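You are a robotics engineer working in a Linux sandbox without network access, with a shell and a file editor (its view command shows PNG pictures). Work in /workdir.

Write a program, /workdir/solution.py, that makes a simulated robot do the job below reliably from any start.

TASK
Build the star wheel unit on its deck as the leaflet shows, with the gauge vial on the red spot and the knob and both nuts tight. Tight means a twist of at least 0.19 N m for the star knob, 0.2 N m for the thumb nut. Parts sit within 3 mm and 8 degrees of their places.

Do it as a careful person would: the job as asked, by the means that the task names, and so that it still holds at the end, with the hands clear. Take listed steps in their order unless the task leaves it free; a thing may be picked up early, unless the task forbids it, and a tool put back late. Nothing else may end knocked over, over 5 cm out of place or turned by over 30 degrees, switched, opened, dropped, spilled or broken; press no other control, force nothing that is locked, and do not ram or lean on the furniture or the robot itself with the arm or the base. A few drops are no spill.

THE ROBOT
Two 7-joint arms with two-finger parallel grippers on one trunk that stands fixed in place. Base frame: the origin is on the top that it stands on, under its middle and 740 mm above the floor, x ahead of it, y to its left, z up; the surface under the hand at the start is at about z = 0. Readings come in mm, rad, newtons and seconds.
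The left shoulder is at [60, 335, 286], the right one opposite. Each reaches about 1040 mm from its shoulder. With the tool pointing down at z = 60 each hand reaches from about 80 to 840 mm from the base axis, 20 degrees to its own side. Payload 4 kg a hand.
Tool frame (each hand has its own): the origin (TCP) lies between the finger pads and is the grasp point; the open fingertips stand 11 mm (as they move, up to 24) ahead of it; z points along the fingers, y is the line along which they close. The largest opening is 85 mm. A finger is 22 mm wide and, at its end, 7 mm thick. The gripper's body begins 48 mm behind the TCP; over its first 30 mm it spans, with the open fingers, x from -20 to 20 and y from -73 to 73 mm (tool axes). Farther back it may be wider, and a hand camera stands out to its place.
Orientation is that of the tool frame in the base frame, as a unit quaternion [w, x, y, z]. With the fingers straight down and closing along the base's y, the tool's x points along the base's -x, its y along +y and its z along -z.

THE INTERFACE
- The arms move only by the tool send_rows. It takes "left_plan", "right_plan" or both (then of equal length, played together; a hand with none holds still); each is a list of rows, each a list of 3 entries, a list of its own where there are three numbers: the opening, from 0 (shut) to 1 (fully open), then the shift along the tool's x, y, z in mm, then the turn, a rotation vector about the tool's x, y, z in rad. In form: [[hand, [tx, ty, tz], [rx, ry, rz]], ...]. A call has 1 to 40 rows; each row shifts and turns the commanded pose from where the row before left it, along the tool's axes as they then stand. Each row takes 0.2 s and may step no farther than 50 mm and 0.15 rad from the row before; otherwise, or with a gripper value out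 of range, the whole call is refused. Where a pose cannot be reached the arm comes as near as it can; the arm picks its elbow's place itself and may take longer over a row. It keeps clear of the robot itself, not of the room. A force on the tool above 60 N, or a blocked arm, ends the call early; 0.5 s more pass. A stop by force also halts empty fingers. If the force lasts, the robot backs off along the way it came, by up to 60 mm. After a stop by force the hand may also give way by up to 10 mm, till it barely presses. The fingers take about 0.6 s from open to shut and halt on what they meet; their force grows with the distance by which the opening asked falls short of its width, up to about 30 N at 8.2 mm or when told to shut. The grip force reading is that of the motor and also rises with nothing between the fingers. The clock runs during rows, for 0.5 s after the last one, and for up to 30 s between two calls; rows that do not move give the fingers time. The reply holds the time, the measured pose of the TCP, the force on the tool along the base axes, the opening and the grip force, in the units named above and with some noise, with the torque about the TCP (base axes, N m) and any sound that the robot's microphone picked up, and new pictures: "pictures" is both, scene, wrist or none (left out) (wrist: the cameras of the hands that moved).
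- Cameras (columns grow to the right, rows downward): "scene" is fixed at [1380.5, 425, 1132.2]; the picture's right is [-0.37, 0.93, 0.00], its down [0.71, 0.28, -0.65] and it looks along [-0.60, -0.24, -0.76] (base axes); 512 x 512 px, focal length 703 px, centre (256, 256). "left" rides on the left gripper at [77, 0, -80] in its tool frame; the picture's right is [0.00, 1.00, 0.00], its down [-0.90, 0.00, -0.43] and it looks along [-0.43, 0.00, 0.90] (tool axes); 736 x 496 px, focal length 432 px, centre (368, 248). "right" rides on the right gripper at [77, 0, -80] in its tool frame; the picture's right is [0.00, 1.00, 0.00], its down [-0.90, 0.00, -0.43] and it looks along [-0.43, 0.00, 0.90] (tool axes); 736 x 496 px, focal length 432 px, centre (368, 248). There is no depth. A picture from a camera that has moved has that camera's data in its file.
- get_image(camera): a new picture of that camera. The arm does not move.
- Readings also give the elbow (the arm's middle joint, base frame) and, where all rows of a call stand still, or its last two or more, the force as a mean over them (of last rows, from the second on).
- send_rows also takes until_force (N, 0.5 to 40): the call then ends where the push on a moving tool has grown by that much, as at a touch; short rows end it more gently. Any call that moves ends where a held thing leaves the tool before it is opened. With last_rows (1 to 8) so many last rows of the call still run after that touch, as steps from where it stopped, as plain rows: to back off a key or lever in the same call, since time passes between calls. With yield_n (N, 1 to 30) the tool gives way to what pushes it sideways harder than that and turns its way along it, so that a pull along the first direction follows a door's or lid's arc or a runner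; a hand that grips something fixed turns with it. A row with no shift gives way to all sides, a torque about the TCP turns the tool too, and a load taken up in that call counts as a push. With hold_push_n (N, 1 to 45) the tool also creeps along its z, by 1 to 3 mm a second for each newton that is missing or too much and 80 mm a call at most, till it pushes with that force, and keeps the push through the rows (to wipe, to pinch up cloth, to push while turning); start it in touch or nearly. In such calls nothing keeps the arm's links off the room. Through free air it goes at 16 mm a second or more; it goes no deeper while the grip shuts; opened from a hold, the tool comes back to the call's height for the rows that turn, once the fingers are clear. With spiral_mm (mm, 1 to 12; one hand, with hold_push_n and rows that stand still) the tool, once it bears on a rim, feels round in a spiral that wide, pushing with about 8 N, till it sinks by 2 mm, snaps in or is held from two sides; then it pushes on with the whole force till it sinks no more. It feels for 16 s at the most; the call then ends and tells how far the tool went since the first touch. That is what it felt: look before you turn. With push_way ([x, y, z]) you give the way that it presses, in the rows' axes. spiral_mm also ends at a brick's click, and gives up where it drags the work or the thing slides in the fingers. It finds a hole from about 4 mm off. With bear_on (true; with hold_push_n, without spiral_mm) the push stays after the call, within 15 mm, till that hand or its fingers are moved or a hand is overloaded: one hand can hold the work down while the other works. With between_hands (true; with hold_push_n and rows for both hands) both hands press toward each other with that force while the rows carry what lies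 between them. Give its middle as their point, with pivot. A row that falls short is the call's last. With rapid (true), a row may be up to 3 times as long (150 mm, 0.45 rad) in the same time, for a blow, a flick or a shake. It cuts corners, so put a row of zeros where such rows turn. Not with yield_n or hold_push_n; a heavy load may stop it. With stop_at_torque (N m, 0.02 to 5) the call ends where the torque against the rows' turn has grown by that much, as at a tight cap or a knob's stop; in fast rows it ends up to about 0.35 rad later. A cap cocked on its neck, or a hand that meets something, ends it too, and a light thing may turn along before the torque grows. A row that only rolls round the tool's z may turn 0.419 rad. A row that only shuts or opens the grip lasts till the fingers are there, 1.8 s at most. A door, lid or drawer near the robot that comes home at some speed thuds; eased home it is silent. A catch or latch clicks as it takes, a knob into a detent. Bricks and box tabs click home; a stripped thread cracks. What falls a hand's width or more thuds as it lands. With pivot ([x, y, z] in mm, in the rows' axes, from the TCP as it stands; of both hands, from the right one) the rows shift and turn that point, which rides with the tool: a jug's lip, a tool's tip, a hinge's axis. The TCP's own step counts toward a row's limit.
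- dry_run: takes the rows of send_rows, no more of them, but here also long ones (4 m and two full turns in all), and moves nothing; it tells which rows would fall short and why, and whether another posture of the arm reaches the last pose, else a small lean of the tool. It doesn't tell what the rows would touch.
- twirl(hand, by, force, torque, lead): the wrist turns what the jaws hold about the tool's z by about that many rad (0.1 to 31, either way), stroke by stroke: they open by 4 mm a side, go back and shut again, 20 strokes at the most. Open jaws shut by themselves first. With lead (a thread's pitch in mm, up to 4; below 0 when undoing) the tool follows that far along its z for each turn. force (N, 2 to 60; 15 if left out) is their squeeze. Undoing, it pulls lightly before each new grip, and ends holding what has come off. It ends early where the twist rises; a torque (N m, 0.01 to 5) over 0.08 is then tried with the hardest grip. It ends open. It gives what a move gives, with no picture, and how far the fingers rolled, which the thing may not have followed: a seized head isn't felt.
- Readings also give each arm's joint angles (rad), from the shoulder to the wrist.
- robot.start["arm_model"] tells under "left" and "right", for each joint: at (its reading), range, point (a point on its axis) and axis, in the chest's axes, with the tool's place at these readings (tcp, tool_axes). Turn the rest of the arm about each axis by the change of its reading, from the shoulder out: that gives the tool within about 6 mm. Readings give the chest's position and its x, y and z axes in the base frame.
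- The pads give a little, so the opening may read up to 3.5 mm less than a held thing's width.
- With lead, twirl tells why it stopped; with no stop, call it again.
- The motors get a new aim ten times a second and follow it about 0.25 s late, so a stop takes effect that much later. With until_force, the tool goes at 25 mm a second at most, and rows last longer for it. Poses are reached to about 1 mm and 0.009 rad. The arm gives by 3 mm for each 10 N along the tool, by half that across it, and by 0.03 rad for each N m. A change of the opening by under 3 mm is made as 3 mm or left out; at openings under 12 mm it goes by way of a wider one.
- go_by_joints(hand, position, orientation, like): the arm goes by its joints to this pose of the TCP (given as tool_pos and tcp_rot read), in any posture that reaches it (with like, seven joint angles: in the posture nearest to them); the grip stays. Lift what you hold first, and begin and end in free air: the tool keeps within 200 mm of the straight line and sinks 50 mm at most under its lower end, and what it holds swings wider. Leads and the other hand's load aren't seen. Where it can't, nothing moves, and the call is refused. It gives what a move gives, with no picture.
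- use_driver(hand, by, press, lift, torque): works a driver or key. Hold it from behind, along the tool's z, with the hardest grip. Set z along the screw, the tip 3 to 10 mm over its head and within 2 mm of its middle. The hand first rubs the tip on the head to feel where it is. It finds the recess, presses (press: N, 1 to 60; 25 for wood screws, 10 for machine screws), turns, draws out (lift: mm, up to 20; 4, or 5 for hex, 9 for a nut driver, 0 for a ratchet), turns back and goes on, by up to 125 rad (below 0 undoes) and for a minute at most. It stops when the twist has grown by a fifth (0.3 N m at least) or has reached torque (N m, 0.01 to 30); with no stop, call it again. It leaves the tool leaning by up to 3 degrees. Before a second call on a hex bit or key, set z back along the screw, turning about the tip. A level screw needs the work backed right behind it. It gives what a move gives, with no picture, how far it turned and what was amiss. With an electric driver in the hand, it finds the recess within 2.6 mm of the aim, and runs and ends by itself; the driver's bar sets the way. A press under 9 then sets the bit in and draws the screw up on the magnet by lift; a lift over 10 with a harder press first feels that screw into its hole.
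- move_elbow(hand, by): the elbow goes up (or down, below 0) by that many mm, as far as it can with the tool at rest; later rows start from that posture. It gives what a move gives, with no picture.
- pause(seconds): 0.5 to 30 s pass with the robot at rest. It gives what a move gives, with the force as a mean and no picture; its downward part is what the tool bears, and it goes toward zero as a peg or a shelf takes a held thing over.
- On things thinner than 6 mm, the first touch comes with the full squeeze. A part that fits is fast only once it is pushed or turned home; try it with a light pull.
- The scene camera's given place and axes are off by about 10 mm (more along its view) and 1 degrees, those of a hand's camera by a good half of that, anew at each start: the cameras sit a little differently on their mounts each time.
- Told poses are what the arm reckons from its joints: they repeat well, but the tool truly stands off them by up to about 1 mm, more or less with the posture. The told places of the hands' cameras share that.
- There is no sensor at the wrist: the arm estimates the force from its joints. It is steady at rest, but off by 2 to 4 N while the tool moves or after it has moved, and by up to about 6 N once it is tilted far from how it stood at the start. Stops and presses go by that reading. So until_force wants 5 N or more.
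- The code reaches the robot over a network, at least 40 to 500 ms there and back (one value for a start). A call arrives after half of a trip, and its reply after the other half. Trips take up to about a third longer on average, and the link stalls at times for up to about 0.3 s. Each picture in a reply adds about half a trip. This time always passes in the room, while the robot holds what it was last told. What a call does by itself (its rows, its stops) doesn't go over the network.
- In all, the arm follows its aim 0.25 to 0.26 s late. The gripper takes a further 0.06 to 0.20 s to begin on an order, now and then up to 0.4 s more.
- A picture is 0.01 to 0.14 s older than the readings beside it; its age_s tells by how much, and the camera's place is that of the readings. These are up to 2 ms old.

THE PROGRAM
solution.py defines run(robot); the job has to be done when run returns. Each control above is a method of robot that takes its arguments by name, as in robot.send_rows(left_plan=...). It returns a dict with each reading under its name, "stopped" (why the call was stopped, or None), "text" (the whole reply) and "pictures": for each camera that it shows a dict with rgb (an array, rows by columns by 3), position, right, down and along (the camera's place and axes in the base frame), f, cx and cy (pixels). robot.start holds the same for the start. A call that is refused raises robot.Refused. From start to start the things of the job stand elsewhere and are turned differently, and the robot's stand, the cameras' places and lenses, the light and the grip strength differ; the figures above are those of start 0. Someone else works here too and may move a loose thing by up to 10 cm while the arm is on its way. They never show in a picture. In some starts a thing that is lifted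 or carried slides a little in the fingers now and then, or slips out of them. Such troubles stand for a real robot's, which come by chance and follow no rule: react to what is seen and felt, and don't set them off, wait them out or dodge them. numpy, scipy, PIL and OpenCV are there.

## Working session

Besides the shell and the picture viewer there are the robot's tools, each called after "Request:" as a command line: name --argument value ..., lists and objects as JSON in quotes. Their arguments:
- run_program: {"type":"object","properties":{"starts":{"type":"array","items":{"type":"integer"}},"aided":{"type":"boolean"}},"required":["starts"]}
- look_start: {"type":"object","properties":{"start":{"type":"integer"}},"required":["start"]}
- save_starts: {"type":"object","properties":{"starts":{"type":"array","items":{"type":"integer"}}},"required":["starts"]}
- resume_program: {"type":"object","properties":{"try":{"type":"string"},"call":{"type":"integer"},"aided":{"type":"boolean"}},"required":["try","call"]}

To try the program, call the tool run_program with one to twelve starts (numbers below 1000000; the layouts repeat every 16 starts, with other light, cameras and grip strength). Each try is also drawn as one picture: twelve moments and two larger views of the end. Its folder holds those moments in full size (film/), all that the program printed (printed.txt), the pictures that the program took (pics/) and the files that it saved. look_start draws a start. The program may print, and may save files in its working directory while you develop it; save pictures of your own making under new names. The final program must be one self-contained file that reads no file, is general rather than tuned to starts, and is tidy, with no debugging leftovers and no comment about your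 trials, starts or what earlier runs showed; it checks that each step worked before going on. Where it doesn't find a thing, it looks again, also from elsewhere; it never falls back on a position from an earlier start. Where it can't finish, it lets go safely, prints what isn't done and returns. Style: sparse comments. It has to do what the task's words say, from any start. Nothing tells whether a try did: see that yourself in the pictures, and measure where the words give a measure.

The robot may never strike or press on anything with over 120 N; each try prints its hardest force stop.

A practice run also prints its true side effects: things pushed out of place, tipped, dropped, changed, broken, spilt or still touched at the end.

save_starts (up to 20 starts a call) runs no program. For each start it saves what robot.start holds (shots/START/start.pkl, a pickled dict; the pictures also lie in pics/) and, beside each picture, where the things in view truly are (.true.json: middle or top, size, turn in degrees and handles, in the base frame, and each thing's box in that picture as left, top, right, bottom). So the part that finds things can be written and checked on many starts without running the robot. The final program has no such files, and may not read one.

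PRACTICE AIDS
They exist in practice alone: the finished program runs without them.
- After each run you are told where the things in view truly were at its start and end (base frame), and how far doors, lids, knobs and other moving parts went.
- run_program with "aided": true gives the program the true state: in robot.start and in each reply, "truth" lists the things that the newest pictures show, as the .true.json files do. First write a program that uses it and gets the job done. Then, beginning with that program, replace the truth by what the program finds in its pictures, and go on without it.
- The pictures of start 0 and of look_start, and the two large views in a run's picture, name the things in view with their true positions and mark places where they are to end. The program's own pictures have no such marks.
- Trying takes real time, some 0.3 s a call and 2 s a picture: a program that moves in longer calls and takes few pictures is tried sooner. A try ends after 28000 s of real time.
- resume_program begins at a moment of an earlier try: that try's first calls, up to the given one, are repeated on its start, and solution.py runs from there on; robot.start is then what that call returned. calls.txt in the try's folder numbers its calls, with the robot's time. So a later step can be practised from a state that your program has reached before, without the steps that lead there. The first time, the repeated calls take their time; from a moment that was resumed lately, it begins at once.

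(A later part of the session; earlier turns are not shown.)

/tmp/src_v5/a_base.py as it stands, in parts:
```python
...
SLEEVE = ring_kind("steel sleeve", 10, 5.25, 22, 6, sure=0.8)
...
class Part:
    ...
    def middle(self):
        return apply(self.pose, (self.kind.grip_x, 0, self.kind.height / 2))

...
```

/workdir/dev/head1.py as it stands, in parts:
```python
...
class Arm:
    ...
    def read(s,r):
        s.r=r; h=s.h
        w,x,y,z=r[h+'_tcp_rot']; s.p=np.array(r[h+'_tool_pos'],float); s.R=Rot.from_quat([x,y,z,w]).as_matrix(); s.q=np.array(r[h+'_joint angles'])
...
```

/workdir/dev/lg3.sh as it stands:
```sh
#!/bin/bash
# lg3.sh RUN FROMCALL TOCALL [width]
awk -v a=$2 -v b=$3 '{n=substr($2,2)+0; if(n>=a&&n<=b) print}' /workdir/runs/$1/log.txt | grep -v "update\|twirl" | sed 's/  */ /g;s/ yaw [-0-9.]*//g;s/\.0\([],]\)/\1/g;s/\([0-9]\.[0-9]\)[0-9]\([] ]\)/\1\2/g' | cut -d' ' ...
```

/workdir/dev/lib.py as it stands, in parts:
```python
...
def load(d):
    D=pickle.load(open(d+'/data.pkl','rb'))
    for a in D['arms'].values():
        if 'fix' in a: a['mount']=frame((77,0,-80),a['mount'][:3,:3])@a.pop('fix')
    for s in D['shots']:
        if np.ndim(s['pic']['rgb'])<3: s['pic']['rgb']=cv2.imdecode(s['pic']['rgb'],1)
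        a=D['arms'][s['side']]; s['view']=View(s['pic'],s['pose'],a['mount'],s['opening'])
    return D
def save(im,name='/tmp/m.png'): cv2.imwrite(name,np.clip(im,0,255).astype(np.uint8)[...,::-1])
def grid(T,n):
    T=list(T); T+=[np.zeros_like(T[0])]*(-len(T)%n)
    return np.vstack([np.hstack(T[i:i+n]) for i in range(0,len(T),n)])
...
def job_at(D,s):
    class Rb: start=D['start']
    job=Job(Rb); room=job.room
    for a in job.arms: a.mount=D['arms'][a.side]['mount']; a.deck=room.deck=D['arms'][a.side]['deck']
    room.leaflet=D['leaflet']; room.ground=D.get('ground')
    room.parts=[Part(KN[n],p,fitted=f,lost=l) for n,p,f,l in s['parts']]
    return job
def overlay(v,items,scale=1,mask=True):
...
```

```bash
cd /workdir; for s in 126 127 129 131; do echo "--- $s"; dev/lg3.sh 037_start$s 0 2000 170 | grep "===\|!!\|^#[0-9]* fetch\|^#[0-9]* seek " | sed 's/-> open.*TRUE/TRUE/;s/ cost [0-9.]*//' | cut -c1-130 | grep -v "spare 16 TRUE"; done
```

```text
--- 126
214.0 #104 === NO DROP POSE
244.3 #130 === NO DROP POSE
290.5 #154 === DROPPED red gauge vial leaf
321.0 #173 === AT leaf [ 66.6 200.2 15. ] deck [-84.3 186.5 3. ]
347.0 #188 fetch !! the red gauge vial was missed
347.0 #188 === TROUBLE the red gauge vial was missed
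364.9 #196 === AT leaf [ 63.6 200.3 27. ] deck [-87.4 186.7 15. ]
389.8 #213 fetch !! the red gauge vial was missed
389.8 #213 === TROUBLE the red gauge vial was missed
406.6 #220 === AT leaf [ 60.0 194.2 15. ] deck [-91.0 180.6 3. ]
454.2 #252 === AT leaf [193.9 194.2 15. ] deck [ 42.7 177.3 3. ]
524.8 #295 === AT leaf [191.3 198.1 38.4] deck [ 40.1 181.3 26.4]
524.8 #295 === UPRIGHT
545.7 #304 fetch !! the steel sleeve has been moved
569.6 #323 === NO DROP POSE
609.6 #352 === NO DROP POSE
--- 127
197.9 #82 === DROPPED red gauge vial leaf
210.5 #89 === AT leaf [ 18.7 -144.6 15. ] deck [-165.6 -138.1 3. ]
272.7 #120 === AT leaf [ 31.3 -18.5 15. ] deck [-156.2 -11.7 3. ]
328.9 #153 === AT leaf [39.7 32.4 15. ] deck [-149.1 39.4 3. ]
383.8 #188 === AT leaf [48.6 31.3 38.4] deck [-140.1 38.5 26.4]
383.8 #188 === UPRIGHT
419.3 #211 === NO DROP POSE
452.5 #240 === NO DROP POSE
463.5 #248 lower !! the steel sleeve did not go down to its place
463.5 #248 place !! the steel sleeve did not go down to its place
463.5 #248 put_aside !! the steel sleeve did not go down to its place
463.5 #248 === GAVE UP the steel sleeve did not go down to its place
502.1 #277 === NO DROP POSE
533.8 #302 === NO DROP POSE
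--- 129
292.9 #143 === NO DROP POSE
297.6 #144 travel !! the steel sleeve slipped out of the fingers
297.6 #144 place !! the steel sleeve slipped out of the fingers
297.6 #144 put_aside !! the steel sleeve slipped out of the fingers
297.6 #144 === GAVE UP the steel sleeve slipped out of the fingers
315.6 #155 close_look !! the red gauge vial is not where it was
315.6 #155 fetch !! the red gauge vial is not where it was
345.4 #180 === NO DROP POSE
373.8 #199 === NO DROP POSE
417.7 #224 travel !! the steel sleeve slipped out of the fingers
417.7 #224 === GAVE UP the steel sleeve slipped out of the fingers
467.8 #252 === DROPPED thumb nut deck
492.2 #264 === AT leaf [ 172.5 -102. 13. ] deck [ -22.0 -166.2 1. ]
571.6 #305 === AT leaf [293.2 -95.9 12.3 ] deck [ 98.7 -163.2 0.3 ]
653.0 #361 === AT leaf [ 213.0 -113.7 13.0] deck [ 18.1 -179.0 1.0]
699.9 #396 === UPRIGHT
--- 131
287.2 #126 close_look !! the thumb nut is not where it was
287.2 #126 fetch !! the thumb nut is not where it was
356.9 #174 === NO DROP POSE
394.0 #203 === NO DROP POSE
395.2 #204 travel !! the steel sleeve slipped out of the fingers
395.2 #204 place !! the steel sleeve slipped out of the fingers
395.2 #204 put_aside !! the steel sleeve slipped out of the fingers
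395.2 #204 === GAVE UP the steel sleeve slipped out of the fingers
444.1 #232 === DROPPED thumb nut deck
468.7 #245 === AT leaf [253.4 -85.9 12.9] deck [ 57.4 -157.9 0.9]
532.2 #279 === AT leaf [ 259.1 -127.7 12.3 ] deck [ 63.1 -199.7 0.3 ]
568.0 #302 travel !! the thumb nut slipped out of the fingers
568.0 #302 place !! the thumb nut slipped out of the fingers
568.0 #302 === TROUBLE the thumb nut slipped out of the fingers
759.1 #396 === AT leaf [ 8.4 -98.7 12.3 ] deck [-187.5 -170.7 0.3 ]
828.9 #435 === AT leaf [ 243.4 -122.1 12.3 ] deck [ 47.4 -194.1 0.3 ]
888.5 #471 === AT leaf [ 238.0 -126.0 13.0] deck [ 42.0 -198.0 1.0]
888.5 #471 === UPRIGHT
893.0 #473 close_look !! the red gauge vial is not where it was
893.0 #473 fetch !! the red gauge vial is not where it was
946.3 #502 === DROPPED red gauge vial leaf
957.1 #509 === AT leaf [ 41.9 -169.9 15. ] deck [-154.0 -241.9 3. ]
#546 seek red gauge vial [ 599.0 -119.9 13.9] 0 LEAN90 TRUE [598, -119, 15] tilt 90 -> 
#546 === AT leaf [ 76.3 -25.5 15. ] deck [-119.6 -97.5 3. ]
#564 fetch right red gauge vial head 0.0 tilt -0.2 spare 16 RELAY -> open 20.0 grip 34 f [ 0.7 2.1 -1.9] change [0. 0. 0.] [0. 0. 
#591 seek red gauge vial [702.2 -58.1 37.4] 0 TRUE [700, -58, 39] tilt 0 -> 
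#591 === AT leaf [ 138.6 -128.5 38.4] deck [ -57.3 -200.5 26.4]
#591 === UPRIGHT
#609 === NO DROP POSE
```

```bash
cd /workdir; dev/lg3.sh 037_start126 154 255 200; echo; dev/lg3.sh 037_start127 236 280 220;  echo; dev/lg3.sh 037_start131 300 400 220
```

```text
290.5 #154 === DROPPED red gauge vial leaf
291.5 #155 seek: red gauge vial [ 385.8 -117.1 38.5] 0 TRUE [413, -83, 15] tilt 90
321.0 #173 inspect red gauge vial [403.7 -84.7 13.7] 180 s0.6 LEAN90 TRUE [413, -83, 15] tilt 90 -> red gauge vial [412.5 -84.2 13.7] 180 s0.8 LEAN90 TRUE [413, -83, 15] tilt 90 
321.0 #173 seek red gauge vial [412.5 -84.2 13.7] 180 LEAN90 TRUE [413, -83, 15] tilt 90 -> 
321.0 #173 === AT leaf [ 66.6 200.2 15. ] deck [-84.3 186.5 3. ]
321.0 #173 choose -> left red gauge vial head 0.0 tilt 0.3 spare 16 cost 2.5 RELAY 
344.6 #186 STOP send_rows stopped in row 10 (left hand): the force on the tool changed by as much as was asked; the commanded pose now lies on the row's line, as far along as the tool got {'until_forc
347.0 #188 fetch !! the red gauge vial was missed
347.0 #188 === TROUBLE the red gauge vial was missed
347.0 #188 seek: red gauge vial [380.0 -84.2 38.5 ] 0 TRUE [413, -86, 15] tilt 90
364.9 #196 inspect red gauge vial [438.5 -86.2 25.7] 0 s0.4 LEAN90 TRUE [413, -86, 15] tilt 90 -> red gauge vial [412.3 -87.3 25.7] 180 s0.7 LEAN90 TRUE [413, -86, 15] tilt 90 
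364.9 #196 seek red gauge vial [412.3 -87.3 25.7] 180 LEAN90 TRUE [413, -86, 15] tilt 90 -> 
364.9 #196 === AT leaf [ 63.6 200.3 27. ] deck [-87.4 186.7 15. ]
364.9 #196 choose -> left red gauge vial head -3.1 tilt -0.3 spare 16 cost 4.3 RELAY 
389.8 #213 fetch !! the red gauge vial was missed
389.8 #213 === TROUBLE the red gauge vial was missed
389.8 #213 seek: red gauge vial [379.8 -87.3 38.5 ] 0 TRUE [417, -90, 15] tilt 90
406.6 #220 inspect red gauge vial [400.8 -89.1 13.7] 180 s0.5 LEAN90 TRUE [417, -90, 15] tilt 90 -> red gauge vial [418.4 -91.0 13.7] 180 s0.7 LEAN90 TRUE [417, -90, 15] tilt 90 
406.6 #220 seek red gauge vial [418.4 -91.0 13.7] 180 LEAN90 TRUE [417, -90, 15] tilt 90 -> 
406.6 #220 === AT leaf [ 60.0 194.2 15. ] deck [-91.0 180.6 3. ]
406.6 #220 choose -> left red gauge vial head 0.0 tilt 0.0 spare 16 cost 4.6 RELAY 
429.7 #237 fetch left red gauge vial head 0.0 tilt 0.0 spare 16 cost 4.6 RELAY -> open 29.1 grip 35 f [-1. -0.7 -2. ] change [0. 0. 0.] [0. 0. 0.] at [417.6 -91.4 54. ] TRUE [416, -92, 55] tilt 90
434.8 #239 check_hold left seat[ 40. 180. -12.] [439.4 7.8 14.9] -> open 29.1 grip 35 f [-0.8 -0.9 1.4] change [-0.0 -0.1 -0.0] [-0. 0.0 -0. ] at [419.4 40.5 39.9] TRUE [419, 40, 41] tilt 90
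439.4 #243 lower left seat[ 40. 180. -12.] [439.4 7.8 14.9] -> open 29.1 grip 35 f [-1.5 -1.9 2.4] change [-0.0 -0.1 -0.0] [-0. 0.0 -0. ] at [419.4 40.8 14.0] TRUE [419, 40, 15] tilt 90
443.0 #246 seek: red gauge vial [420.0 41.1 14.9] 120 LEAN90 TRUE [421, 41, 15] tilt 90
454.2 #252 inspect red gauge vial [419.7 43.7 13.7] 120 s0.8 LEAN90 TRUE [421, 41, 15] tilt 90 -> red gauge vial [421.6 42.8 13.7] 120 s0.8 LEAN90 TRUE [421, 41, 15] tilt 90 
454.2 #252 seek red gauge vial [421.6 42.8 13.7] 120 LEAN90 TRUE [421, 41, 15] tilt 90 -> 
454.2 #252 === AT leaf [193.9 194.2 15. ] deck [ 42.7 177.3 3. ]
454.2 #252 choose -> right red gauge vial head -1.0 tilt 0.3 spare 16 cost 3.0 RELAY 

452.5 #240 fetch left steel sleeve head -1.0 tilt 0.0 spare 16 cost 0.0 -> open 19.9 grip 39 f [-0.6 0.3 -1.8] change [0. 0. 0.] [0. 0. 0.] at [ 371.3 -229.6 51.6] TRUE [370, -229, 43] tilt 2
452.5 #240 === NO DROP POSE
452.5 #240 put_aside: left
456.4 #242 check_hold left seat[-20. 260. -12.] [ 370.9 -209.7 -0.1] -> open 19.9 grip 39 f [-1. 0.6 -0.5] change [0. 0. 0.] [0. 0. 0.] at [ 370.9 -210.2 36.4] TRUE [370, -210, 28] tilt 2
461.7 #247 STOP send_rows stopped in row 6 (left hand): the force on the tool changed by as much as was asked; the commanded pose now lies on the row's line, as far along as the tool got {'until_force': 8}
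463.5 #248 lower !! the steel sleeve did not go down to its place
463.5 #248 place !! the steel sleeve did not go down to its place
463.5 #248 put_aside !! the steel sleeve did not go down to its place
463.5 #248 === GAVE UP the steel sleeve did not go down to its place
463.5 #248 put_aside: left
468.1 #250 check_hold left seat[-100. 200. -12.] [ 450.8 -149.5 -0.1] -> open 19.9 grip 40 f [-1.1 -0.1 -0.9] change [ 0.0 -0.0 -7.7] [1.0 0.6 0. ] at [ 451.4 -149.8 28.0] TRUE [450, -149, 27] tilt 2
473.3 #255 lower left seat[-100. 200. -12.] [ 450.8 -149.5 -0.1] -> open 19.9 grip 40 f [-2. 0. 6.] change [ 0.0 -0.0 -7.7] [1.0 0.6 0. ] at [ 451.5 -149.2 11.9] TRUE [450, -149, 11] tilt 2
476.6 #258 put_aside left -> 
476.6 #258 choose -> left thumb nut head -1.2 tilt 0.0 spare 16 cost 0.1 
485.5 #260 close_look left thumb nut [ 254.9 -255.2 12.9 ] 0 TRUE [254, -255, 13] tilt 0 -> 0.3 
489.7 #265 close_look left thumb nut [ 255.1 -255.2 12.8] 0 TRUE [254, -255, 13] tilt 0 -> 0.1 
502.1 #277 fetch left thumb nut head -1.2 tilt 0.0 spare 16 cost 0.1 -> open 24.4 grip 40 f [-1.3 -0.5 -1.8] change [0. 0. 0.] [0. 0. 0.] at [ 256.0 -254.6 53.1] TRUE [256, -255, 53] tilt 0
502.1 #277 === NO DROP POSE
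502.1 #277 put_aside: left
506.0 #279 check_hold left seat[ 80. 280. -12.] [ 271.0 -229.9 -0.1] -> open 24.4 grip 40 f [-0.1 -0.6 -0.6] change [-0.0 0.0 -0.0] [0.0 0.0 0. ] at [ 271.2 -229.6 37.9] TRUE [271, -230, 38] tilt 0

564.6 #301 fetch right thumb nut head -1.7 tilt -0.5 spare 16 cost 3.7 RELAY -> open 23.9 grip 34 f [-0.1 1.6 -2. ] change [0. 0. 0.] [0. 0. 0.] at [700.6 60.8 49.9] TRUE [699, 62, 51] tilt 90
568.0 #302 STOP send_rows stopped in row 14 (right hand): the held thing left the tool; the commanded pose is now the measured one {}
568.0 #302 SOUND ['heard: thud']
568.0 #302 travel !! the thumb nut slipped out of the fingers
568.0 #302 place !! the thumb nut slipped out of the fingers
568.0 #302 === TROUBLE the thumb nut slipped out of the fingers
568.0 #302 seek: thumb nut [636. 17.8 13. ] 0 TRUE [646, -88, 13] tilt 90
590.7 #310 inspect thumb nut [403.2 120.2 22.2] -20 s0.5 LEAN72 TRUE [524, -162, 13] tilt 0 -> thumb nut [396.1 126.1 22.2] -170 s0.3 LEAN72 TRUE [524, -162, 13] tilt 0 
599.6 #314 inspect thumb nut [850.1 -28.6 20.3] 170 s0.4 LEAN72 TRUE [667, -186, 12] tilt 72 -> thumb nut [847.9 -26.6 22.0] 0 s0.4 LEAN180 TRUE [667, -186, 12] tilt 72 
617.8 #320 inspect thumb nut [798.1 -12.6 22.0] 0 s0.5 TRUE [667, -186, 12] tilt 72 -> thumb nut [801.3 -17.8 22.0] 0 s0.4 LEAN180 TRUE [667, -186, 12] tilt 72 
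650.2 #331 inspect thumb nut [869.5 87.8 21.3] 180 s0.5 LEAN90 TRUE [667, -186, 12] tilt 72 -> thumb nut [868.0 84.2 22.0] 0 s0.5 TRUE [667, -186, 12] tilt 72 
663.1 #336 inspect thumb nut [429.3 -68.1 22.2] 160 s0.5 LEAN72 TRUE [524, -162, 13] tilt 0 -> thumb nut [423.2 -75.6 22.2] 180 s0.3 LEAN72 TRUE [524, -162, 13] tilt 0 
671.0 #340 inspect thumb nut [614. 122.6 22.1] 0 s0.4 LEAN180 TRUE [524, -162, 13] tilt 0 -> thumb nut [618.0 120.1 20.4] 100 s0.4 LEAN72 TRUE [524, -162, 13] tilt 0 
730.2 #373 inspect thumb nut [385.5 -80.2 23.2] 170 s0.5 LEAN90 TRUE [524, -162, 13] tilt 0 -> thumb nut [391.7 -74.1 22.2] 170 s0.3 LEAN72 TRUE [524, -162, 13] tilt 0 
737.2 #379 inspect thumb nut [453.7 -69.0 22.2] 10 s0.5 LEAN72 TRUE [524, -162, 13] tilt 0 -> thumb nut [462.4 -72.7 23.2] 0 s0.4 LEAN90 TRUE [524, -162, 13] tilt 0 
759.1 #396 inspect thumb nut [ 668.2 -186.1 10.2] 180 s0.5 LEAN72 TRUE [667, -186, 12] tilt 72 -> thumb nut [ 671.9 -188.2 11.2] 180 s0.8 LEAN90 TRUE [667, -186, 12] tilt 72 
759.1 #396 seek thumb nut [ 671.9 -188.2 11.2] 180 LEAN90 TRUE [667, -186, 12] tilt 72 -> 
759.1 #396 === AT leaf [ 8.4 -98.7 12.3 ] deck [-187.5 -170.7 0.3 ]
759.1 #396 choose -> left thumb nut head -1.5 tilt 0.7 spare 16 cost 7.5 RELAY 
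```

```bash
cd /workdir; awk '{n=substr($2,2)+0; if(n>=236&&n<=250) print}' runs/037_start127/log.txt | grep update; cat > /tmp/t4.py <<'E'
exec(open('/workdir/dev/lib.py').read())
T=[]
D=load('/workdir/runs/037_start126')
for s in D['shots']:
    if 171<=s['call']<=220 and s['call'] in (171,173,196,220):
        job=job_at(D,s); v=s['view']; print(s['call'],s['tag'],[(t['name'],t['centre']) for t in s['truth'] if abs(t['centre'][0]-400)<90 and abs(t['centre'][1]+80)<90],[(p.kind.name,p.middle.round()) for p in job.room.parts if abs(p.middle[0]-400)<90 and abs(p.middle[1]+80)<90])
        T.append(cv2.getRectSubPix(overlay(v,[]),(400,400),(368.,230.)))
del D
D=load('/workdir/runs/037_start127')
for s in D['shots']:
    if 236<=s['call']<=250:
        v=s['view']; print(s['call'],s['tag']); T.append(cv2.resize(cv2.getRectSubPix(overlay(v,[(SLEEVE,v.tool@s['held'][1],(255,0,255))] if s['held'] else []),(200,200),(368.,380.)),None,fx=2,fy=2))
save(grid(T,4))
E
python3 /tmp/t4.py
```

```text
 456.4 #242          update   -> 0.58 
 468.1 #250          update   -> 0.86 
173 seek/inspect [('red gauge vial', [413.0, -83.0, 15.0]), ('steel sleeve', [370.0, -64.0, 11.0]), ('star knob', [355.0, -2.0, 14.0])] [('red gauge vial', array([404., -85.,  14.])), ('star knob', array([355.,  -2.,  13.])), ('steel sleeve', array([388., -80.,  10.]))]
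196 seek/inspect [('red gauge vial', [413.0, -86.0, 15.0]), ('steel sleeve', [367.0, -64.0, 11.0]), ('star knob', [355.0, -2.0, 14.0])] [('red gauge vial', array([439., -86.,  26.])), ('star knob', array([355.,  -2.,  13.])), ('steel sleeve', array([388., -80.,  10.]))]
220 seek/inspect [('red gauge vial', [417.0, -90.0, 15.0]), ('steel sleeve', [365.0, -70.0, 11.0]), ('star knob', [355.0, -2.0, 14.0])] [('red gauge vial', array([401., -89.,  14.])), ('star knob', array([355.,  -2.,  13.])), ('steel sleeve', array([388., -80.,  10.]))]
239 fetch
242 put_aside/place/lower/check_hold
250 put_aside/place/lower/check_hold
```

View /tmp/m.png

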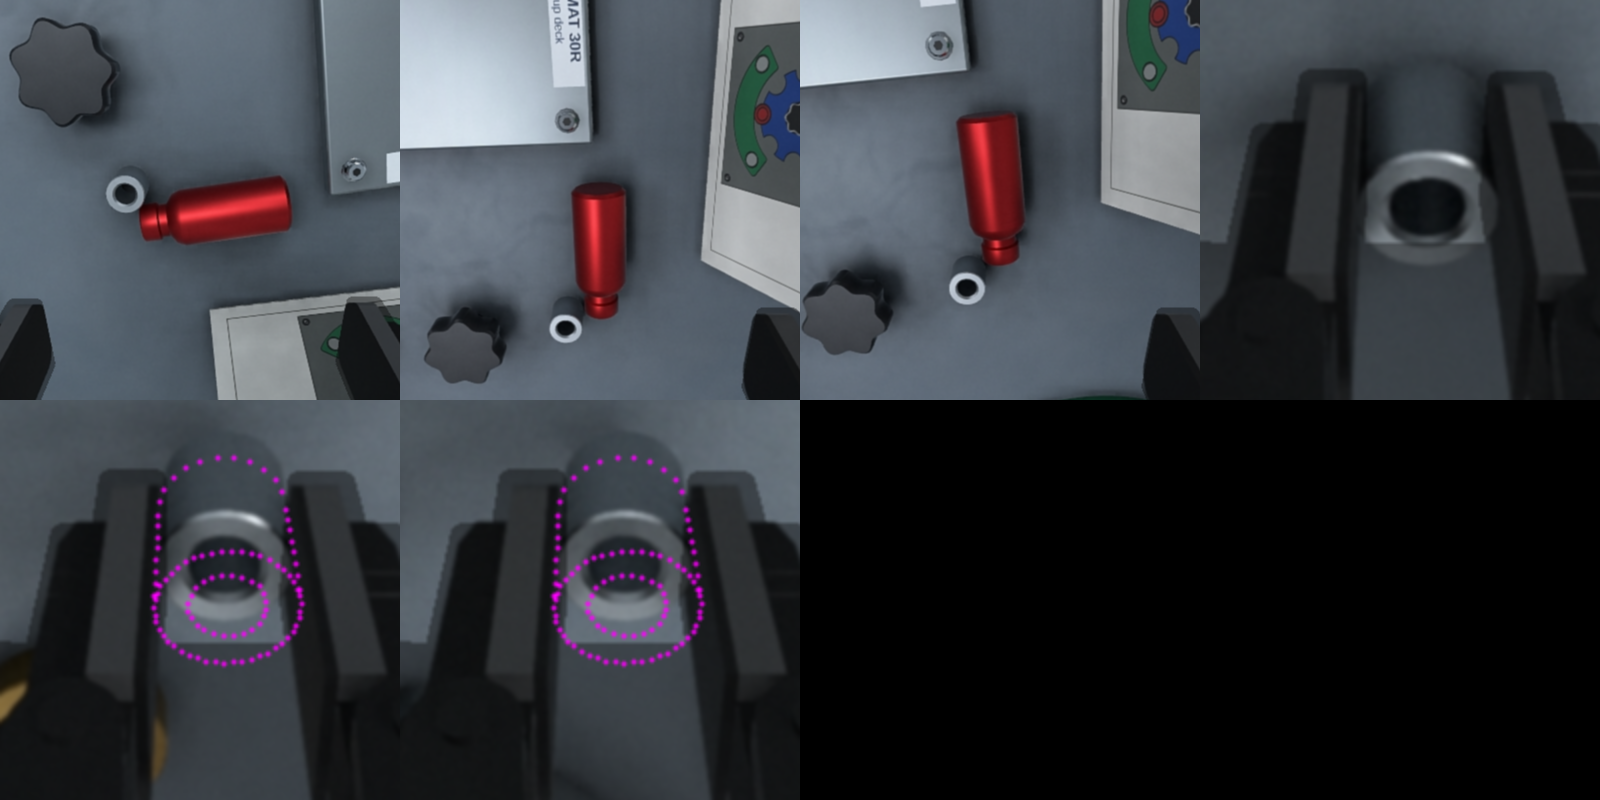

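```bash
cd /workdir && ls && wc -l src/*.py && awk 'length>120' src/*.py | head && cat dev/build.sh && ls runs | tail -20
```

```text
dev
pics
runs
shots
solution.py
src
start0
  289 src/a_base.py
  261 src/b_view.py
  321 src/c_parts.py
  567 src/d_arm.py
  538 src/e_job.py
 1976 total
#!/bin/bash
cd /workdir; cat src/[a-z]_*.py "$@" > solution.py
033_start107
033_start108
033_start111
034_start108
035_start120
035_start121
035_start122
035_start123
035_start124
035_start125
036_start126
036_start127
036_start128
036_start129
036_start130
036_start131
037_start126
037_start127
037_start129
037_start131
```

```bash
cd /workdir && cat src/e_job.py
```

```text
# ---------------------------------------------------------------- the job

# Turn and tilt of the hand, the camera's distance, and how far to the left of the deck's middle it looks.
CALIBRATION_VIEWS = ((0, 0.45, 340, 0), (-0.7, 0.6, 270, 70), (-1.4, 0, 245, -60), (0, 0, 250, 80), (0, 0, 250, -80),
                     (1.4, 0, 245, 60), (0.7, 0.6, 270, -70))
# Places to look at, in the deck's frame: a first round, and a second for what is missing or in doubt.
SURVEYS = (((130, 330), (-130, 330), (20, 40), (190, -40), (130, -280), (-90, -280)),
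           ((-220, -300), (0, -400), (220, -380), (230, -150), (230, 170), (220, 400), (0, 300), (-220, 220),
            (-170, 0)))
LIKE_ENOUGH = 0.58
CARRY_STEP = 15.0
RUN_DOWN_TORQUE, FINAL_TORQUE, PROOF_TORQUE = 0.28, 0.5, 0.24


class Job:
    def __init__(self, robot):
        self.robot = robot
        self.arms = [Arm(robot, "left"), Arm(robot, "right")]
        self.room = Room(self.arms)
        self.planner = Planner(self.room)
        self.active = None

    # ------------------------------------------------ getting about

    def travel(self, arm, goal):
        """Goes to goal by a clear way; where there is none, by way of the parking place or from higher up."""
        for attempt in range(4):
            if arm.flipped():
                arm.unfold()
            if self.go(arm, goal):
                return
            arm.centre_elbow()
            if self.go(arm, arm.parking):
                continue
            if attempt:
                arm.unfold()
            else:
                arm.move(shifted(arm.goal, UP * 50), 10, until_force=10)
        raise Trouble("the %s hand found no clear way" % arm.side)

    def go(self, arm, goal):
        legs = self.room.route(arm, arm.goal, goal, arm.shape(), [arm.hold.part] if arm.hold else [])
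        poses = [arm.goal]
        for leg in legs or []:
            if not np.allclose(leg[-1], poses[-1]):
                for pose in leg + leg[-1:]:
                    poses += between(poses[-1], pose, CARRY_STEP, 0.145) if arm.hold else [pose]
        return legs is not None and self.sweep(arm, poses[1:] or [goal])

    def sweep(self, arm, poses):
        """Follows the poses in stretches short enough to keep the swinging elbow off the wall."""
        while poses:
            postures = [arm.posture(pose) for pose in [arm.pose] + poses]
            gaps = self.room.off_wall(np.array([posture[2] for posture in postures])) - LINK_RADIUS
            astray = gaps[0] + LINK_RADIUS - self.room.off_wall(arm.elbow)
            if arm.elbow_astray() > 110 or astray > 0.3 * gaps.min():
                arm.centre_elbow()
                astray = gaps[0] + LINK_RADIUS - self.room.off_wall(arm.elbow)
            wrist = np.array([posture[0][[0, 4, 6]] for posture in postures])
            swings = ELBOW_SWING * np.abs(wrist - wrist[0]).sum(1)
            count = max(2, np.cumprod(gaps - astray - swings > 10)[1:].sum())
            if not arm.follow(poses[:count]):
                return False
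            poses = poses[count:]
        return True

    def use(self, arm):
        """Parks the other hand."""
        if self.active not in (None, arm):
            self.park(self.active)
        self.active = arm

    def park(self, arm):
        self.travel(arm, arm.parking)
        arm.centre_elbow()

    def look_at(self, target, distance, arms=None, **choice):
        nearest = sorted(self.arms, key=lambda arm: np.linalg.norm(target - arm.shoulder) - 120 * (arm is self.active))
        for arm in arms or nearest:
            pose = self.room.viewpoint(arm, target, distance, **choice)
            if pose is not None:
                self.use(arm)
                arm.grip = FULL_OPENING
                try:
                    self.travel(arm, pose)
                except Trouble:
                    continue
                return arm.look()
        return None

    # ------------------------------------------------ finding the way round the bench

    def find_bench(self):
        views = [View(self.robot.start["pictures"]["scene"])]
        for arm in self.arms:
            arm.unfold()
        views += [arm.look() for arm in self.arms]
        views.append(View(self.robot.get_image(camera="scene")["pictures"]["scene"]))
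        deck, score = max((find_deck(view) for view in views), key=lambda found: found[1])
        for arm in self.arms:
            if score < 0.55:
                arm.move(frame(arm.shoulder + (380, -180 * arm.sign, 70), aim(-0.4 * arm.sign, 0.4)), 40)
                views.append(arm.look())
                deck, score = find_deck(views[-1])
                arm.move(arm.parking, 40)
        if score < 0.55:
            raise Trouble("the deck was not found")
        self.room.deck = deck
        self.room.leaflet, score = find_leaflet(views, deck)
        if score < 0.4:
            raise Trouble("the leaflet was not found")

    def calibrate(self, arm):
        views, sightings = [], []
        for lift in (0, 50):
            for turn, tilt, distance, aside in CALIBRATION_VIEWS:
                middle = apply(self.room.deck, (25, 0, 0))
                target = middle + rot_z(arm.bearing(middle) + turn)[:, 1] * aside
                view = self.look_at(target, distance + lift, [arm], turns=(turn, 0.7 * turn),
                                    tilts=(tilt, tilt + 0.2, tilt - 0.2))
                if view is not None:
                    views.append(view)
                    deck, score = find_deck(view, self.room.deck)
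                    if score > 0.35:
                        sightings.append((view, deck))
                        if arm is self.arms[0] and len(sightings) == 1:
                            self.room.deck = deck
            if len(sightings) >= 4:
                mount, deck, agreement = calibrate(arm.mount, views, sightings)
                if agreement > 0.55:
                    arm.mount, arm.deck = mount, deck
                    self.room.deck = deck
                    return
        raise Trouble("the %s camera could not be set against the deck" % arm.side)

    # ------------------------------------------------ finding the parts

    def mask(self, view, leave_out=(), level=0, deck=True, leaflet=True):
        """Hides what is known to be something else and rises above that level."""
        room = self.room
        view.unmask()
        if deck and level < 5:
            view.hide(apply(room.deck, [(x, y, z) for x in DECK_BOX[:2] for y in DECK_BOX[2:] for z in (0, -DECK_TOP)]))
        if leaflet:
            view.hide(apply(room.leaflet, [(x, y, z) for y in (-LEAFLET_HALF, LEAFLET_HALF)
                                           for x, z in ((0, 0), (-LEAFLET_RUN, LEAFLET_TOP), (-LEAFLET_DEPTH, 0))]))
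        known = [part.cylinders() for part in room.parts if part not in leave_out and not part.lost]
        for x, y, radius, bottom, top in np.vstack([room.posts(), *known]):
            if top > level + 3:
                rim = arc(radius + 2.5, count=12, centre=(x, y))
                view.hide(np.vstack([level_edges(rim, z)[:, :3] for z in (max(bottom, level), top)]))
        return view

    def survey(self, places):
        views = [self.look_at(apply(self.room.deck, (*place, -DECK_TOP)), 450) for place in places]
        return [view for view in views if view is not None]

    def take_stock(self):
        room, views = self.room, []
        for places, leniency in zip(SURVEYS, (0, 0.12)):
            views += self.survey(places)
            leaflet, score = find_leaflet(views, room.deck)
            if score > 0.3:
                room.leaflet = leaflet
            for kind, count in STOCK.items():
                count -= sum(part.kind is kind for part in room.parts)
                if count:
                    masked = [self.mask(view) for view in views]
                    found = find_parts(masked, kind, apply(room.deck, (0, 0, -DECK_TOP)), 540)
                    room.parts += [part for part in found[:count] if part.score > kind.sure - leniency]
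            if len(room.parts) == sum(STOCK.values()):
                break
        missing = [kind.name for kind, count in STOCK.items() if sum(part.kind is kind for part in room.parts) < count]
        if missing:
            raise Trouble("not found: " + ", ".join(missing))
        room.ground = cv2.convexHull(np.array([part.grip_point[:2] for part in room.parts], np.float32))

    def candidates(self, stray, views, centre, half):
        """What looks like the stray part, on the bench or on top of something, the likeliest first."""
        room, kind, found = self.room, stray.kind, []
        levels = [(np.r_[centre[:2], room.deck[2, 3] - DECK_TOP], half)]
        levels += [(middle, size) for middle, size in room.tops() if np.abs(middle - centre)[:2].max() < half + size]
        for middle, size in levels:
            masked = [self.mask(view, level=middle[2]) for view in views]
            parts = [part for part in find_parts(masked, kind, middle, size) if room.bears(part.grip_point, stray)][:2]
            if kind.leans:
                places = [(masked, part.grip_point) for part in parts]
                places += [([view], place) for view in masked for place in busy_places(view, kind, middle, size)]
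                parts = [part for part in parts if part.score > kind.sure]
                parts += [identify(some, kind, place) for some, place in places if room.bears(place, stray)]
            found += [part for part in parts if room.bears(part.grip_point, stray)]
        if len(views) == 1:
            found += self.propped_up(kind, views, centre, 130, found)
        return sorted(found, key=lambda part: -part.score)

    def propped_up(self, kind, views, centre, half, found):
        """The best fit at a slant, for a squat part of which no level fit is convincing."""
        if not (kind.squat and views) or any(part.score > 0.85 for part in found):
            return []
        masked = [self.mask(view, level=SHAFT_TOP * (kind in KEYED), deck=False) for view in views]
        return [find_askew(masked, kind, centre, half)]

    def inspect(self, guess):
        """Looks at a candidate from above and from the side; gives what it turns out to be, and how surely."""
        kind, place = guess.kind, np.r_[guess.middle[:2], guess.grip_point[2]]
        views = [self.look_at(guess.middle, 230 if kind.leans else 300, **choice)
                 for choice in ({}, dict(turns=(0.8, -0.8, 0.3, -0.3), tilts=(0.1, 0.8, 0.25, 0.65)))]
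        views = [self.mask(view, level=place[2]) for view in views if view]
        found = find_parts(views, kind, place, 20, guesses=[guess.pose] if lean_of(guess.pose) < 0.01 else [])
        likest = identify(views, kind, place) if kind.leans else Part(kind, guess.pose)
        found += self.propped_up(kind, views, place, 30, found)
        best = max(found, key=lambda part: part.score, default=Part(kind, guess.pose))
        margin, fit_margin = likest.score - LIKE_ENOUGH, best.score - kind.sure
        if likest.upright and fit_margin > -0.1:
            return best, max(margin, fit_margin)
        on_its_head = margin > 0 and not likest.upright and not likest.lying
        return (likest, margin) if on_its_head or margin > fit_margin else (best, fit_margin)

    def seek(self, part):
        """Finds a part again that was moved or has slipped: close by first, then all over the bench."""
        near, refuted, best = part.grip_point, [], (None, -1)
        rounds = [(turn, tilt, None) for turn, tilt in ((0, 0.45), (1.0, 0.1), (-1.0, 0.8))]
        rounds += [(0, 0, places[i:i + 3]) for places in SURVEYS for i in range(0, len(places), 3)]
        for number, (turn, tilt, places) in enumerate(rounds, 1):
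            if places:
                guesses = self.candidates(part, self.survey(places), self.room.deck[:3, 3], 540)
            else:
                view = self.look_at(near, 320, turns=(turn, 0.6 * turn, turn + 0.5, turn - 0.5),
                                    tilts=(tilt, 0.45, 0.65, 0.25, 0.85))
                guesses = self.candidates(part, [view] if view else [], near, 170)
            for guess in guesses[:4]:
                new = all(np.linalg.norm((guess.middle - place) * (1, 1, 2)) > 15 for place in refuted)
                if new and guess.score > 0.45:
                    part.pose = guess.pose
                    best = max(best, self.inspect(guess), key=lambda found: found[1])
                    refuted.append(guess.middle)
                    if best[1] > 0:
                        break
            leniency = 0.1 if number == len(rounds) else 0.05 if number >= 3 else 0
            if best[1] + leniency * (part.doubts < 3) > 0:
                part.pose, part.lost = best[0].pose, False
                part.doubts += best[1] < 0
                return
        raise Trouble("the %s was not found again" % part.kind.name)

    # ------------------------------------------------ picking and placing

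    def close_look(self, arm, part):
        """Measures the part from just above it, and gives how far it stands from where it was thought to be."""
        before, level = part.grip_point, part.middle[2] - part.kind.height / 2
        view = self.mask(arm.look(), [part], level, deck=False, leaflet=False)
        found = [other for other in find_parts([view], part.kind, before, 40, 0.3, [part.pose])
                 if other.score > part.kind.sure - (0.3 if np.linalg.norm(other.grip_point - before) < 7 else 0.1)]
        if not found:
            raise part.lose(before, "is not where it was")
        part.pose = found[0].pose
        return np.linalg.norm(part.grip_point - before)

    def fetch(self, plan):
        arm, part, kind = plan.arm, plan.part, plan.part.kind
        self.planner.tried.append(plan.grasp())
        self.use(arm)
        arm.grip = plan.opening
        self.travel(arm, plan.hover())
        for looks in range(5):
            moved = self.close_look(arm, part) if part.upright else 0
            if moved > 10 or not np.isfinite(self.planner.pick_strain(plan, least=-1)):
                raise Trouble("the %s has been moved" % kind.name)
            arm.settle(plan.hover())
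            if looks and moved < 1.5:
                break
        grasp = plan.grasp()
        arm.move(grasp, 5, until_force=8)
        short = arm.pose[2, 3] - grasp[2, 3]
        if short < 2:
            arm.settle(grasp)
        if short < 0.7 * (kind.height - kind.grip_z):
            arm.set_grip(0)
            if abs(arm.opening - kind.width) < 3.5 or plan.rough and arm.opening > 6:
                arm.hold = Hold(arm.look(), part, plan.along)
                arm.move(shifted(arm.goal, UP * LIFT), 12)
                if short >= 2 and not plan.seat.on_bench:
                    raise Trouble("the %s lay askew" % kind.name)
                return
        arm.set_grip(plan.opening)
        arm.move(shifted(arm.goal, UP * LIFT), 10)
        raise part.lose(part.grip_point, "was missed")

    def check_hold(self, arm, seat, target):
        """Looks how the part lies in the fingers, and whether it can still go to its seat like that."""
        hold = arm.hold
        if hold.update(arm.look(), self.room.blockers(hold.part)) < 0.35 and not seat.on_bench:
            raise Trouble("the %s can't be made out in the fingers" % hold.kind.name)
        release = target @ inverse(hold.pose)
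        if hold.kind.pitch and not seat.on_bench and (apart(release, target) > 1.8 or PI - lean_of(release) > 0.05):
            raise Trouble("the %s is off the wrist's axis" % hold.kind.name)
        if not np.isfinite(self.planner.place_strain(arm, hold.part, hold.pose, seat, target, -2)):
            raise Trouble("the %s has slid in the fingers" % hold.kind.name)

    def lower(self, arm, seat, target):
        """Lowers the held part till it rests on its seat, or on the start of its thread."""
        hold, kind, start = arm.hold, arm.hold.kind, seat.rise + 4
        allowed = 8 if seat.on_bench else {NUT: seat.rise - 2.5, KNOB: seat.rise + 2}.get(kind, 5)

        def above(pose, z):
            return shifted(pose, UP * z) @ inverse(hold.pose)

        def height():
            return (arm.pose @ hold.pose)[2, 3] - target[2, 3]

        self.check_hold(arm, seat, target)
        if kind is VIAL and not seat.on_bench:
            # It enters the upper pocket from the side and the lower one from above, then takes the wheels along.
            pocket = frame(self.pocket(arm), target[:3, :3])
            outside = shifted(pocket, 10 * arm.deck[:3, 0])
            arm.settle(above(outside, start))
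            if arm.move(above(outside, 40), 4, until_force=8):
                arm.move(above(pocket, 40), 2, until_force=8)
                inside = arm.move(above(pocket, 3), 4, until_force=8)
                start, target = (3, target) if inside else (height() + 4, pocket)
        for turn in (0, 0.02, -0.02, 0.045, -0.045):
            turn *= {WHITE: 1, BLUE: 1, GUIDE: 0.5}.get(kind, 0)
            aimed = target @ flat(kind.grip_x, yaw=turn) @ flat(-kind.grip_x)
            arm.settle(above(aimed, start))
            arm.move(above(aimed, -2.5), 4, until_force=8)
            if height() > allowed and not seat.on_bench:
                arm.feel_in()
            if height() < allowed:
                return
            if seat.on_bench:
                self.room.obstacles.append((*target[:2, 3], 30, 0, height()))
                break
            start = min(height(), seat.rise) + 4
            arm.move(shifted(arm.goal, UP * 6), 3)
            self.check_hold(arm, seat, target)
        arm.move(shifted(arm.goal, UP * max(0, seat.rise + 14 - height())), 4, until_force=12)
        raise Trouble("the %s did not go down to its place" % kind.name)

    def place(self, arm, seat):
        part, kind = arm.hold.part, arm.hold.kind
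        strain, target = self.planner.placing(arm, part, arm.hold.pose, seat, least=-1)
        if not np.isfinite(strain):
            raise Trouble("the %s is held the wrong way for its place" % kind.name)
        try:
            self.travel(arm, shifted(target, UP * (seat.rise + 10)) @ inverse(arm.hold.pose))
            self.lower(arm, seat, target)
        except Trouble:
            if not part.lost or seat.on_bench or apart(part.pose, target) > 10:
                raise
            # It slipped out right over its seat, and may have dropped onto it.
            part.pose, part.fitted, part.lost = target, True, False
            arm.move(shifted(arm.goal, UP * LIFT), 10)
            return self.confirm(arm, part)
        arm.move(arm.pose)
        arm.hold = None
        part.lost = not part.upright
        part.pose, part.fitted = target, not seat.on_bench
        if kind.pitch and part.fitted:
            return self.screw_down(arm, part)
        arm.set_grip(arm.opening + 16 if seat.on_bench else kind.width + 7)
        arm.move(shifted(arm.goal, UP * (seat.rise + 25)), 10)
        if part.fitted:
            self.confirm(arm, part)

    def pocket(self, arm):
        """The middle of the lower wheel's pocket over the red spot."""
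        wheel = next(part for part in self.room.parts if part.kind is WHITE)
        turn = np.clip(wrap(yaw_of(wheel.pose) - yaw_of(arm.deck), WHITE.period), -0.025, 0.025)
        return apply(arm.deck @ flat(yaw=turn), (SPOT[0] - 0.3, 0, 0))

    def on_seat(self, view, part):
        """How high over its seat the picture shows a fitted part; None if it is not there."""
        kind = part.kind
        turns = np.linspace(0, kind.period, 12, endpoint=False) if kind is KNOB else (0,)
        heights = np.arange(-2, 15, 0.5) if kind.pitch else (0,)
        poses = np.array([part.pose @ flat(0, 0, z, turn) for z in heights for turn in turns])
        start = poses[edge_agreement(view, poses, level_edges(kind.layers[0][0], kind.height), 2).argmax()]
        pose, share = fit_part([view], kind, start, ON_SEAT, blockers=self.room.blockers(part))
        if share < 0.45 or abs(pose[2, 3] - start[2, 3]) > 7:
            return None
        part.pose = part.pose @ flat(yaw=yaw_of(inverse(part.pose) @ pose))
        return pose[2, 3] - part.pose[2, 3]

    def confirm(self, arm, part):
        """Makes sure by a picture that the part is on its seat."""
        view = arm.look()
        for turn in (0.8, -0.8, None):
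            if view is not None and self.on_seat(view, part) is not None:
                return
            if turn is not None:
                top = part.grip_point + UP * part.kind.height
                view = self.look_at(top, 200, turns=(turn, 0.5 * turn), tilts=(0.65, 0.45))
        raise part.lose(part.grip_point, "is not on its seat")

    def put_aside(self, arm):
        """Sets down what the hand holds on a free part of the bench."""
        hold = arm.hold
        for seat in self.planner.free_seats(hold.part):
            seat.lean = 0 if hold.part.upright else None
            if np.isfinite(self.planner.placing(arm, hold.part, hold.pose, seat)[0]):
                return self.place(arm, seat)
        raise Trouble("there is no room to put the %s down" % hold.kind.name)

    # ------------------------------------------------ threads

    def centre_on(self, arm, part):
        """Sets the open fingers round a nut or the knob, and gives how far that has still to go down."""
        height = self.on_seat(arm.look(), part)
        if height is None:
            arm.move(shifted(arm.goal, UP * LIFT), 10)
            raise part.lose(part.grip_point, "is not on its thread")
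        heading = heading_and_tilt(arm.pose)[0]
        grasp = grasp_pose(part.kind, part.grip_point + UP * (max(height, 0) + 0.5), heading, 0)
        if arm.pose[2, 3] > grasp[2, 3] + 10:
            arm.settle(shifted(grasp, UP * (arm.pose[2, 3] - grasp[2, 3])))
            if not arm.move(grasp, 5, until_force=8):
                arm.move(shifted(arm.goal, UP * LIFT), 10)
                raise Trouble("the fingers did not get round the %s" % part.kind.name)
        arm.settle(grasp)
        return height

    def twirl(self, arm, part, by, force, torque):
        """Turns a nut or the knob; tells whether the twist stopped it, and how high it then stands."""
        stopped = arm.twirl(by, force, torque, np.copysign(part.kind.pitch, by))
        arm.set_grip(part.kind.width + 12)
        arm.unroll()
        return stopped, self.centre_on(arm, part)

    def run_down(self, arm, part):
        """Turns a nut or the knob down its thread, and tells whether it got to the end."""
        _, height = self.twirl(arm, part, 7, 20, RUN_DOWN_TORQUE)
        for _ in range(8):
            before = height
            stopped, height = self.twirl(arm, part, 31, 20, RUN_DOWN_TORQUE)
            if stopped or before - height < 1.5:
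                if height < 2.5:
                    return True
                # It has not caught the thread well: back a little, press it on, and try again.
                self.twirl(arm, part, -3, 20, FINAL_TORQUE)
                arm.set_grip(0)
                arm.move(shifted(arm.goal, -3 * UP), 1, until_force=8)
        return False

    def screw_down(self, arm, part, height=np.inf):
        """Runs the nut or knob between the fingers down, tightens it, proves that with a new grip, and leaves it."""
        part.tight = False
        if height < 2.5 or self.run_down(arm, part):
            for _ in range(4):
                self.twirl(arm, part, 6, 60, FINAL_TORQUE)
                stopped, height = self.twirl(arm, part, 1.5, 20, PROOF_TORQUE)
                part.tight = stopped and height < 2.5
                if part.tight:
                    break
        arm.set_grip(part.kind.width + 12)
        arm.move(shifted(arm.goal, UP * 35), 10)
        if not part.tight:
            raise Trouble("the %s did not get tight" % part.kind.name)

    def tighten(self, seat):
        """Goes back to a nut or the knob on its thread and screws it down."""
        part = self.room.part_on(seat)
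        held = inverse(grasp_pose(part.kind, np.zeros(3), 0, 0))
        strain, target, arm = min(((*self.planner.placing(arm, part, held, seat, least=-1), arm) for arm in self.arms),
                                  key=lambda option: option[0] - (option[2] is self.active))
        if not np.isfinite(strain):
            raise Trouble("no hand can reach the %s" % part.kind.name)
        self.use(arm)
        arm.grip = part.kind.width + 12
        self.travel(arm, shifted(target, UP * 40) @ inverse(held))
        self.screw_down(arm, part, self.centre_on(arm, part))

    # ------------------------------------------------ the whole

    def fill(self, seats):
        """Puts a part on the first of these seats, and tightens it if it has a thread; tries anew after a trouble."""
        seat = seats[0]
        for _ in range(16):
            if self.room.done(seat):
                return
            for part in self.room.parts:
                if part.lost:
                    self.seek(part)
            holding = self.active and self.active.hold
            plan = None if holding or self.room.part_on(seat) else self.planner.choose(seats)
            try:
                if holding:
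                    self.put_aside(self.active)
                elif plan is None:
                    self.tighten(seat)
                else:
                    self.fetch(plan)
                    self.place(plan.arm, plan.seat)
            except Trouble as trouble:
                print("Trying again:", trouble)
        if not self.room.part_on(seat):
            raise Trouble("the %s could not be put in its place" % seat.kind.name)

    def build(self):
        self.find_bench()
        for arm in self.arms:
            self.calibrate(arm)
        self.take_stock()
        for seats in seats_in_order():
            for i in range(len(seats)):
                self.fill(seats[i:])
            if seats[0].kind is NUT:
                # The second nut may have eased the first.
                self.room.part_on(seats[0]).tight = False
                self.fill(seats[:1])
        self.use(None)

    def let_go(self):
        """Sets down what is held and takes the hand away."""
        arm = self.active
        if arm and arm.hold:
            with suppress(Trouble):
                self.put_aside(arm)
        if arm and arm.hold:
            arm.hold = None
            arm.move(shifted(arm.goal, -UP * arm.goal[2, 3]), 5, until_force=8)
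        if arm:
            arm.set_grip(min(arm.opening + 12, FULL_OPENING))
            arm.move(shifted(arm.goal, UP * LIFT), 10, until_force=12)
            self.park(arm)


def run(robot):
    job = Job(robot)
    try:
        job.build()
    except (Trouble, robot.Refused) as trouble:
        print("Stopped:", trouble)
        with suppress(Trouble, robot.Refused):
            job.let_go()
    left = [("tightening the " if job.room.part_on(seat) else "fitting the ") + seat.kind.name
            for seats in seats_in_order() for seat in seats if not job.room.done(seat)]
    print("Not done: " + ", ".join(left) if left else "The star wheel unit is built.")
```

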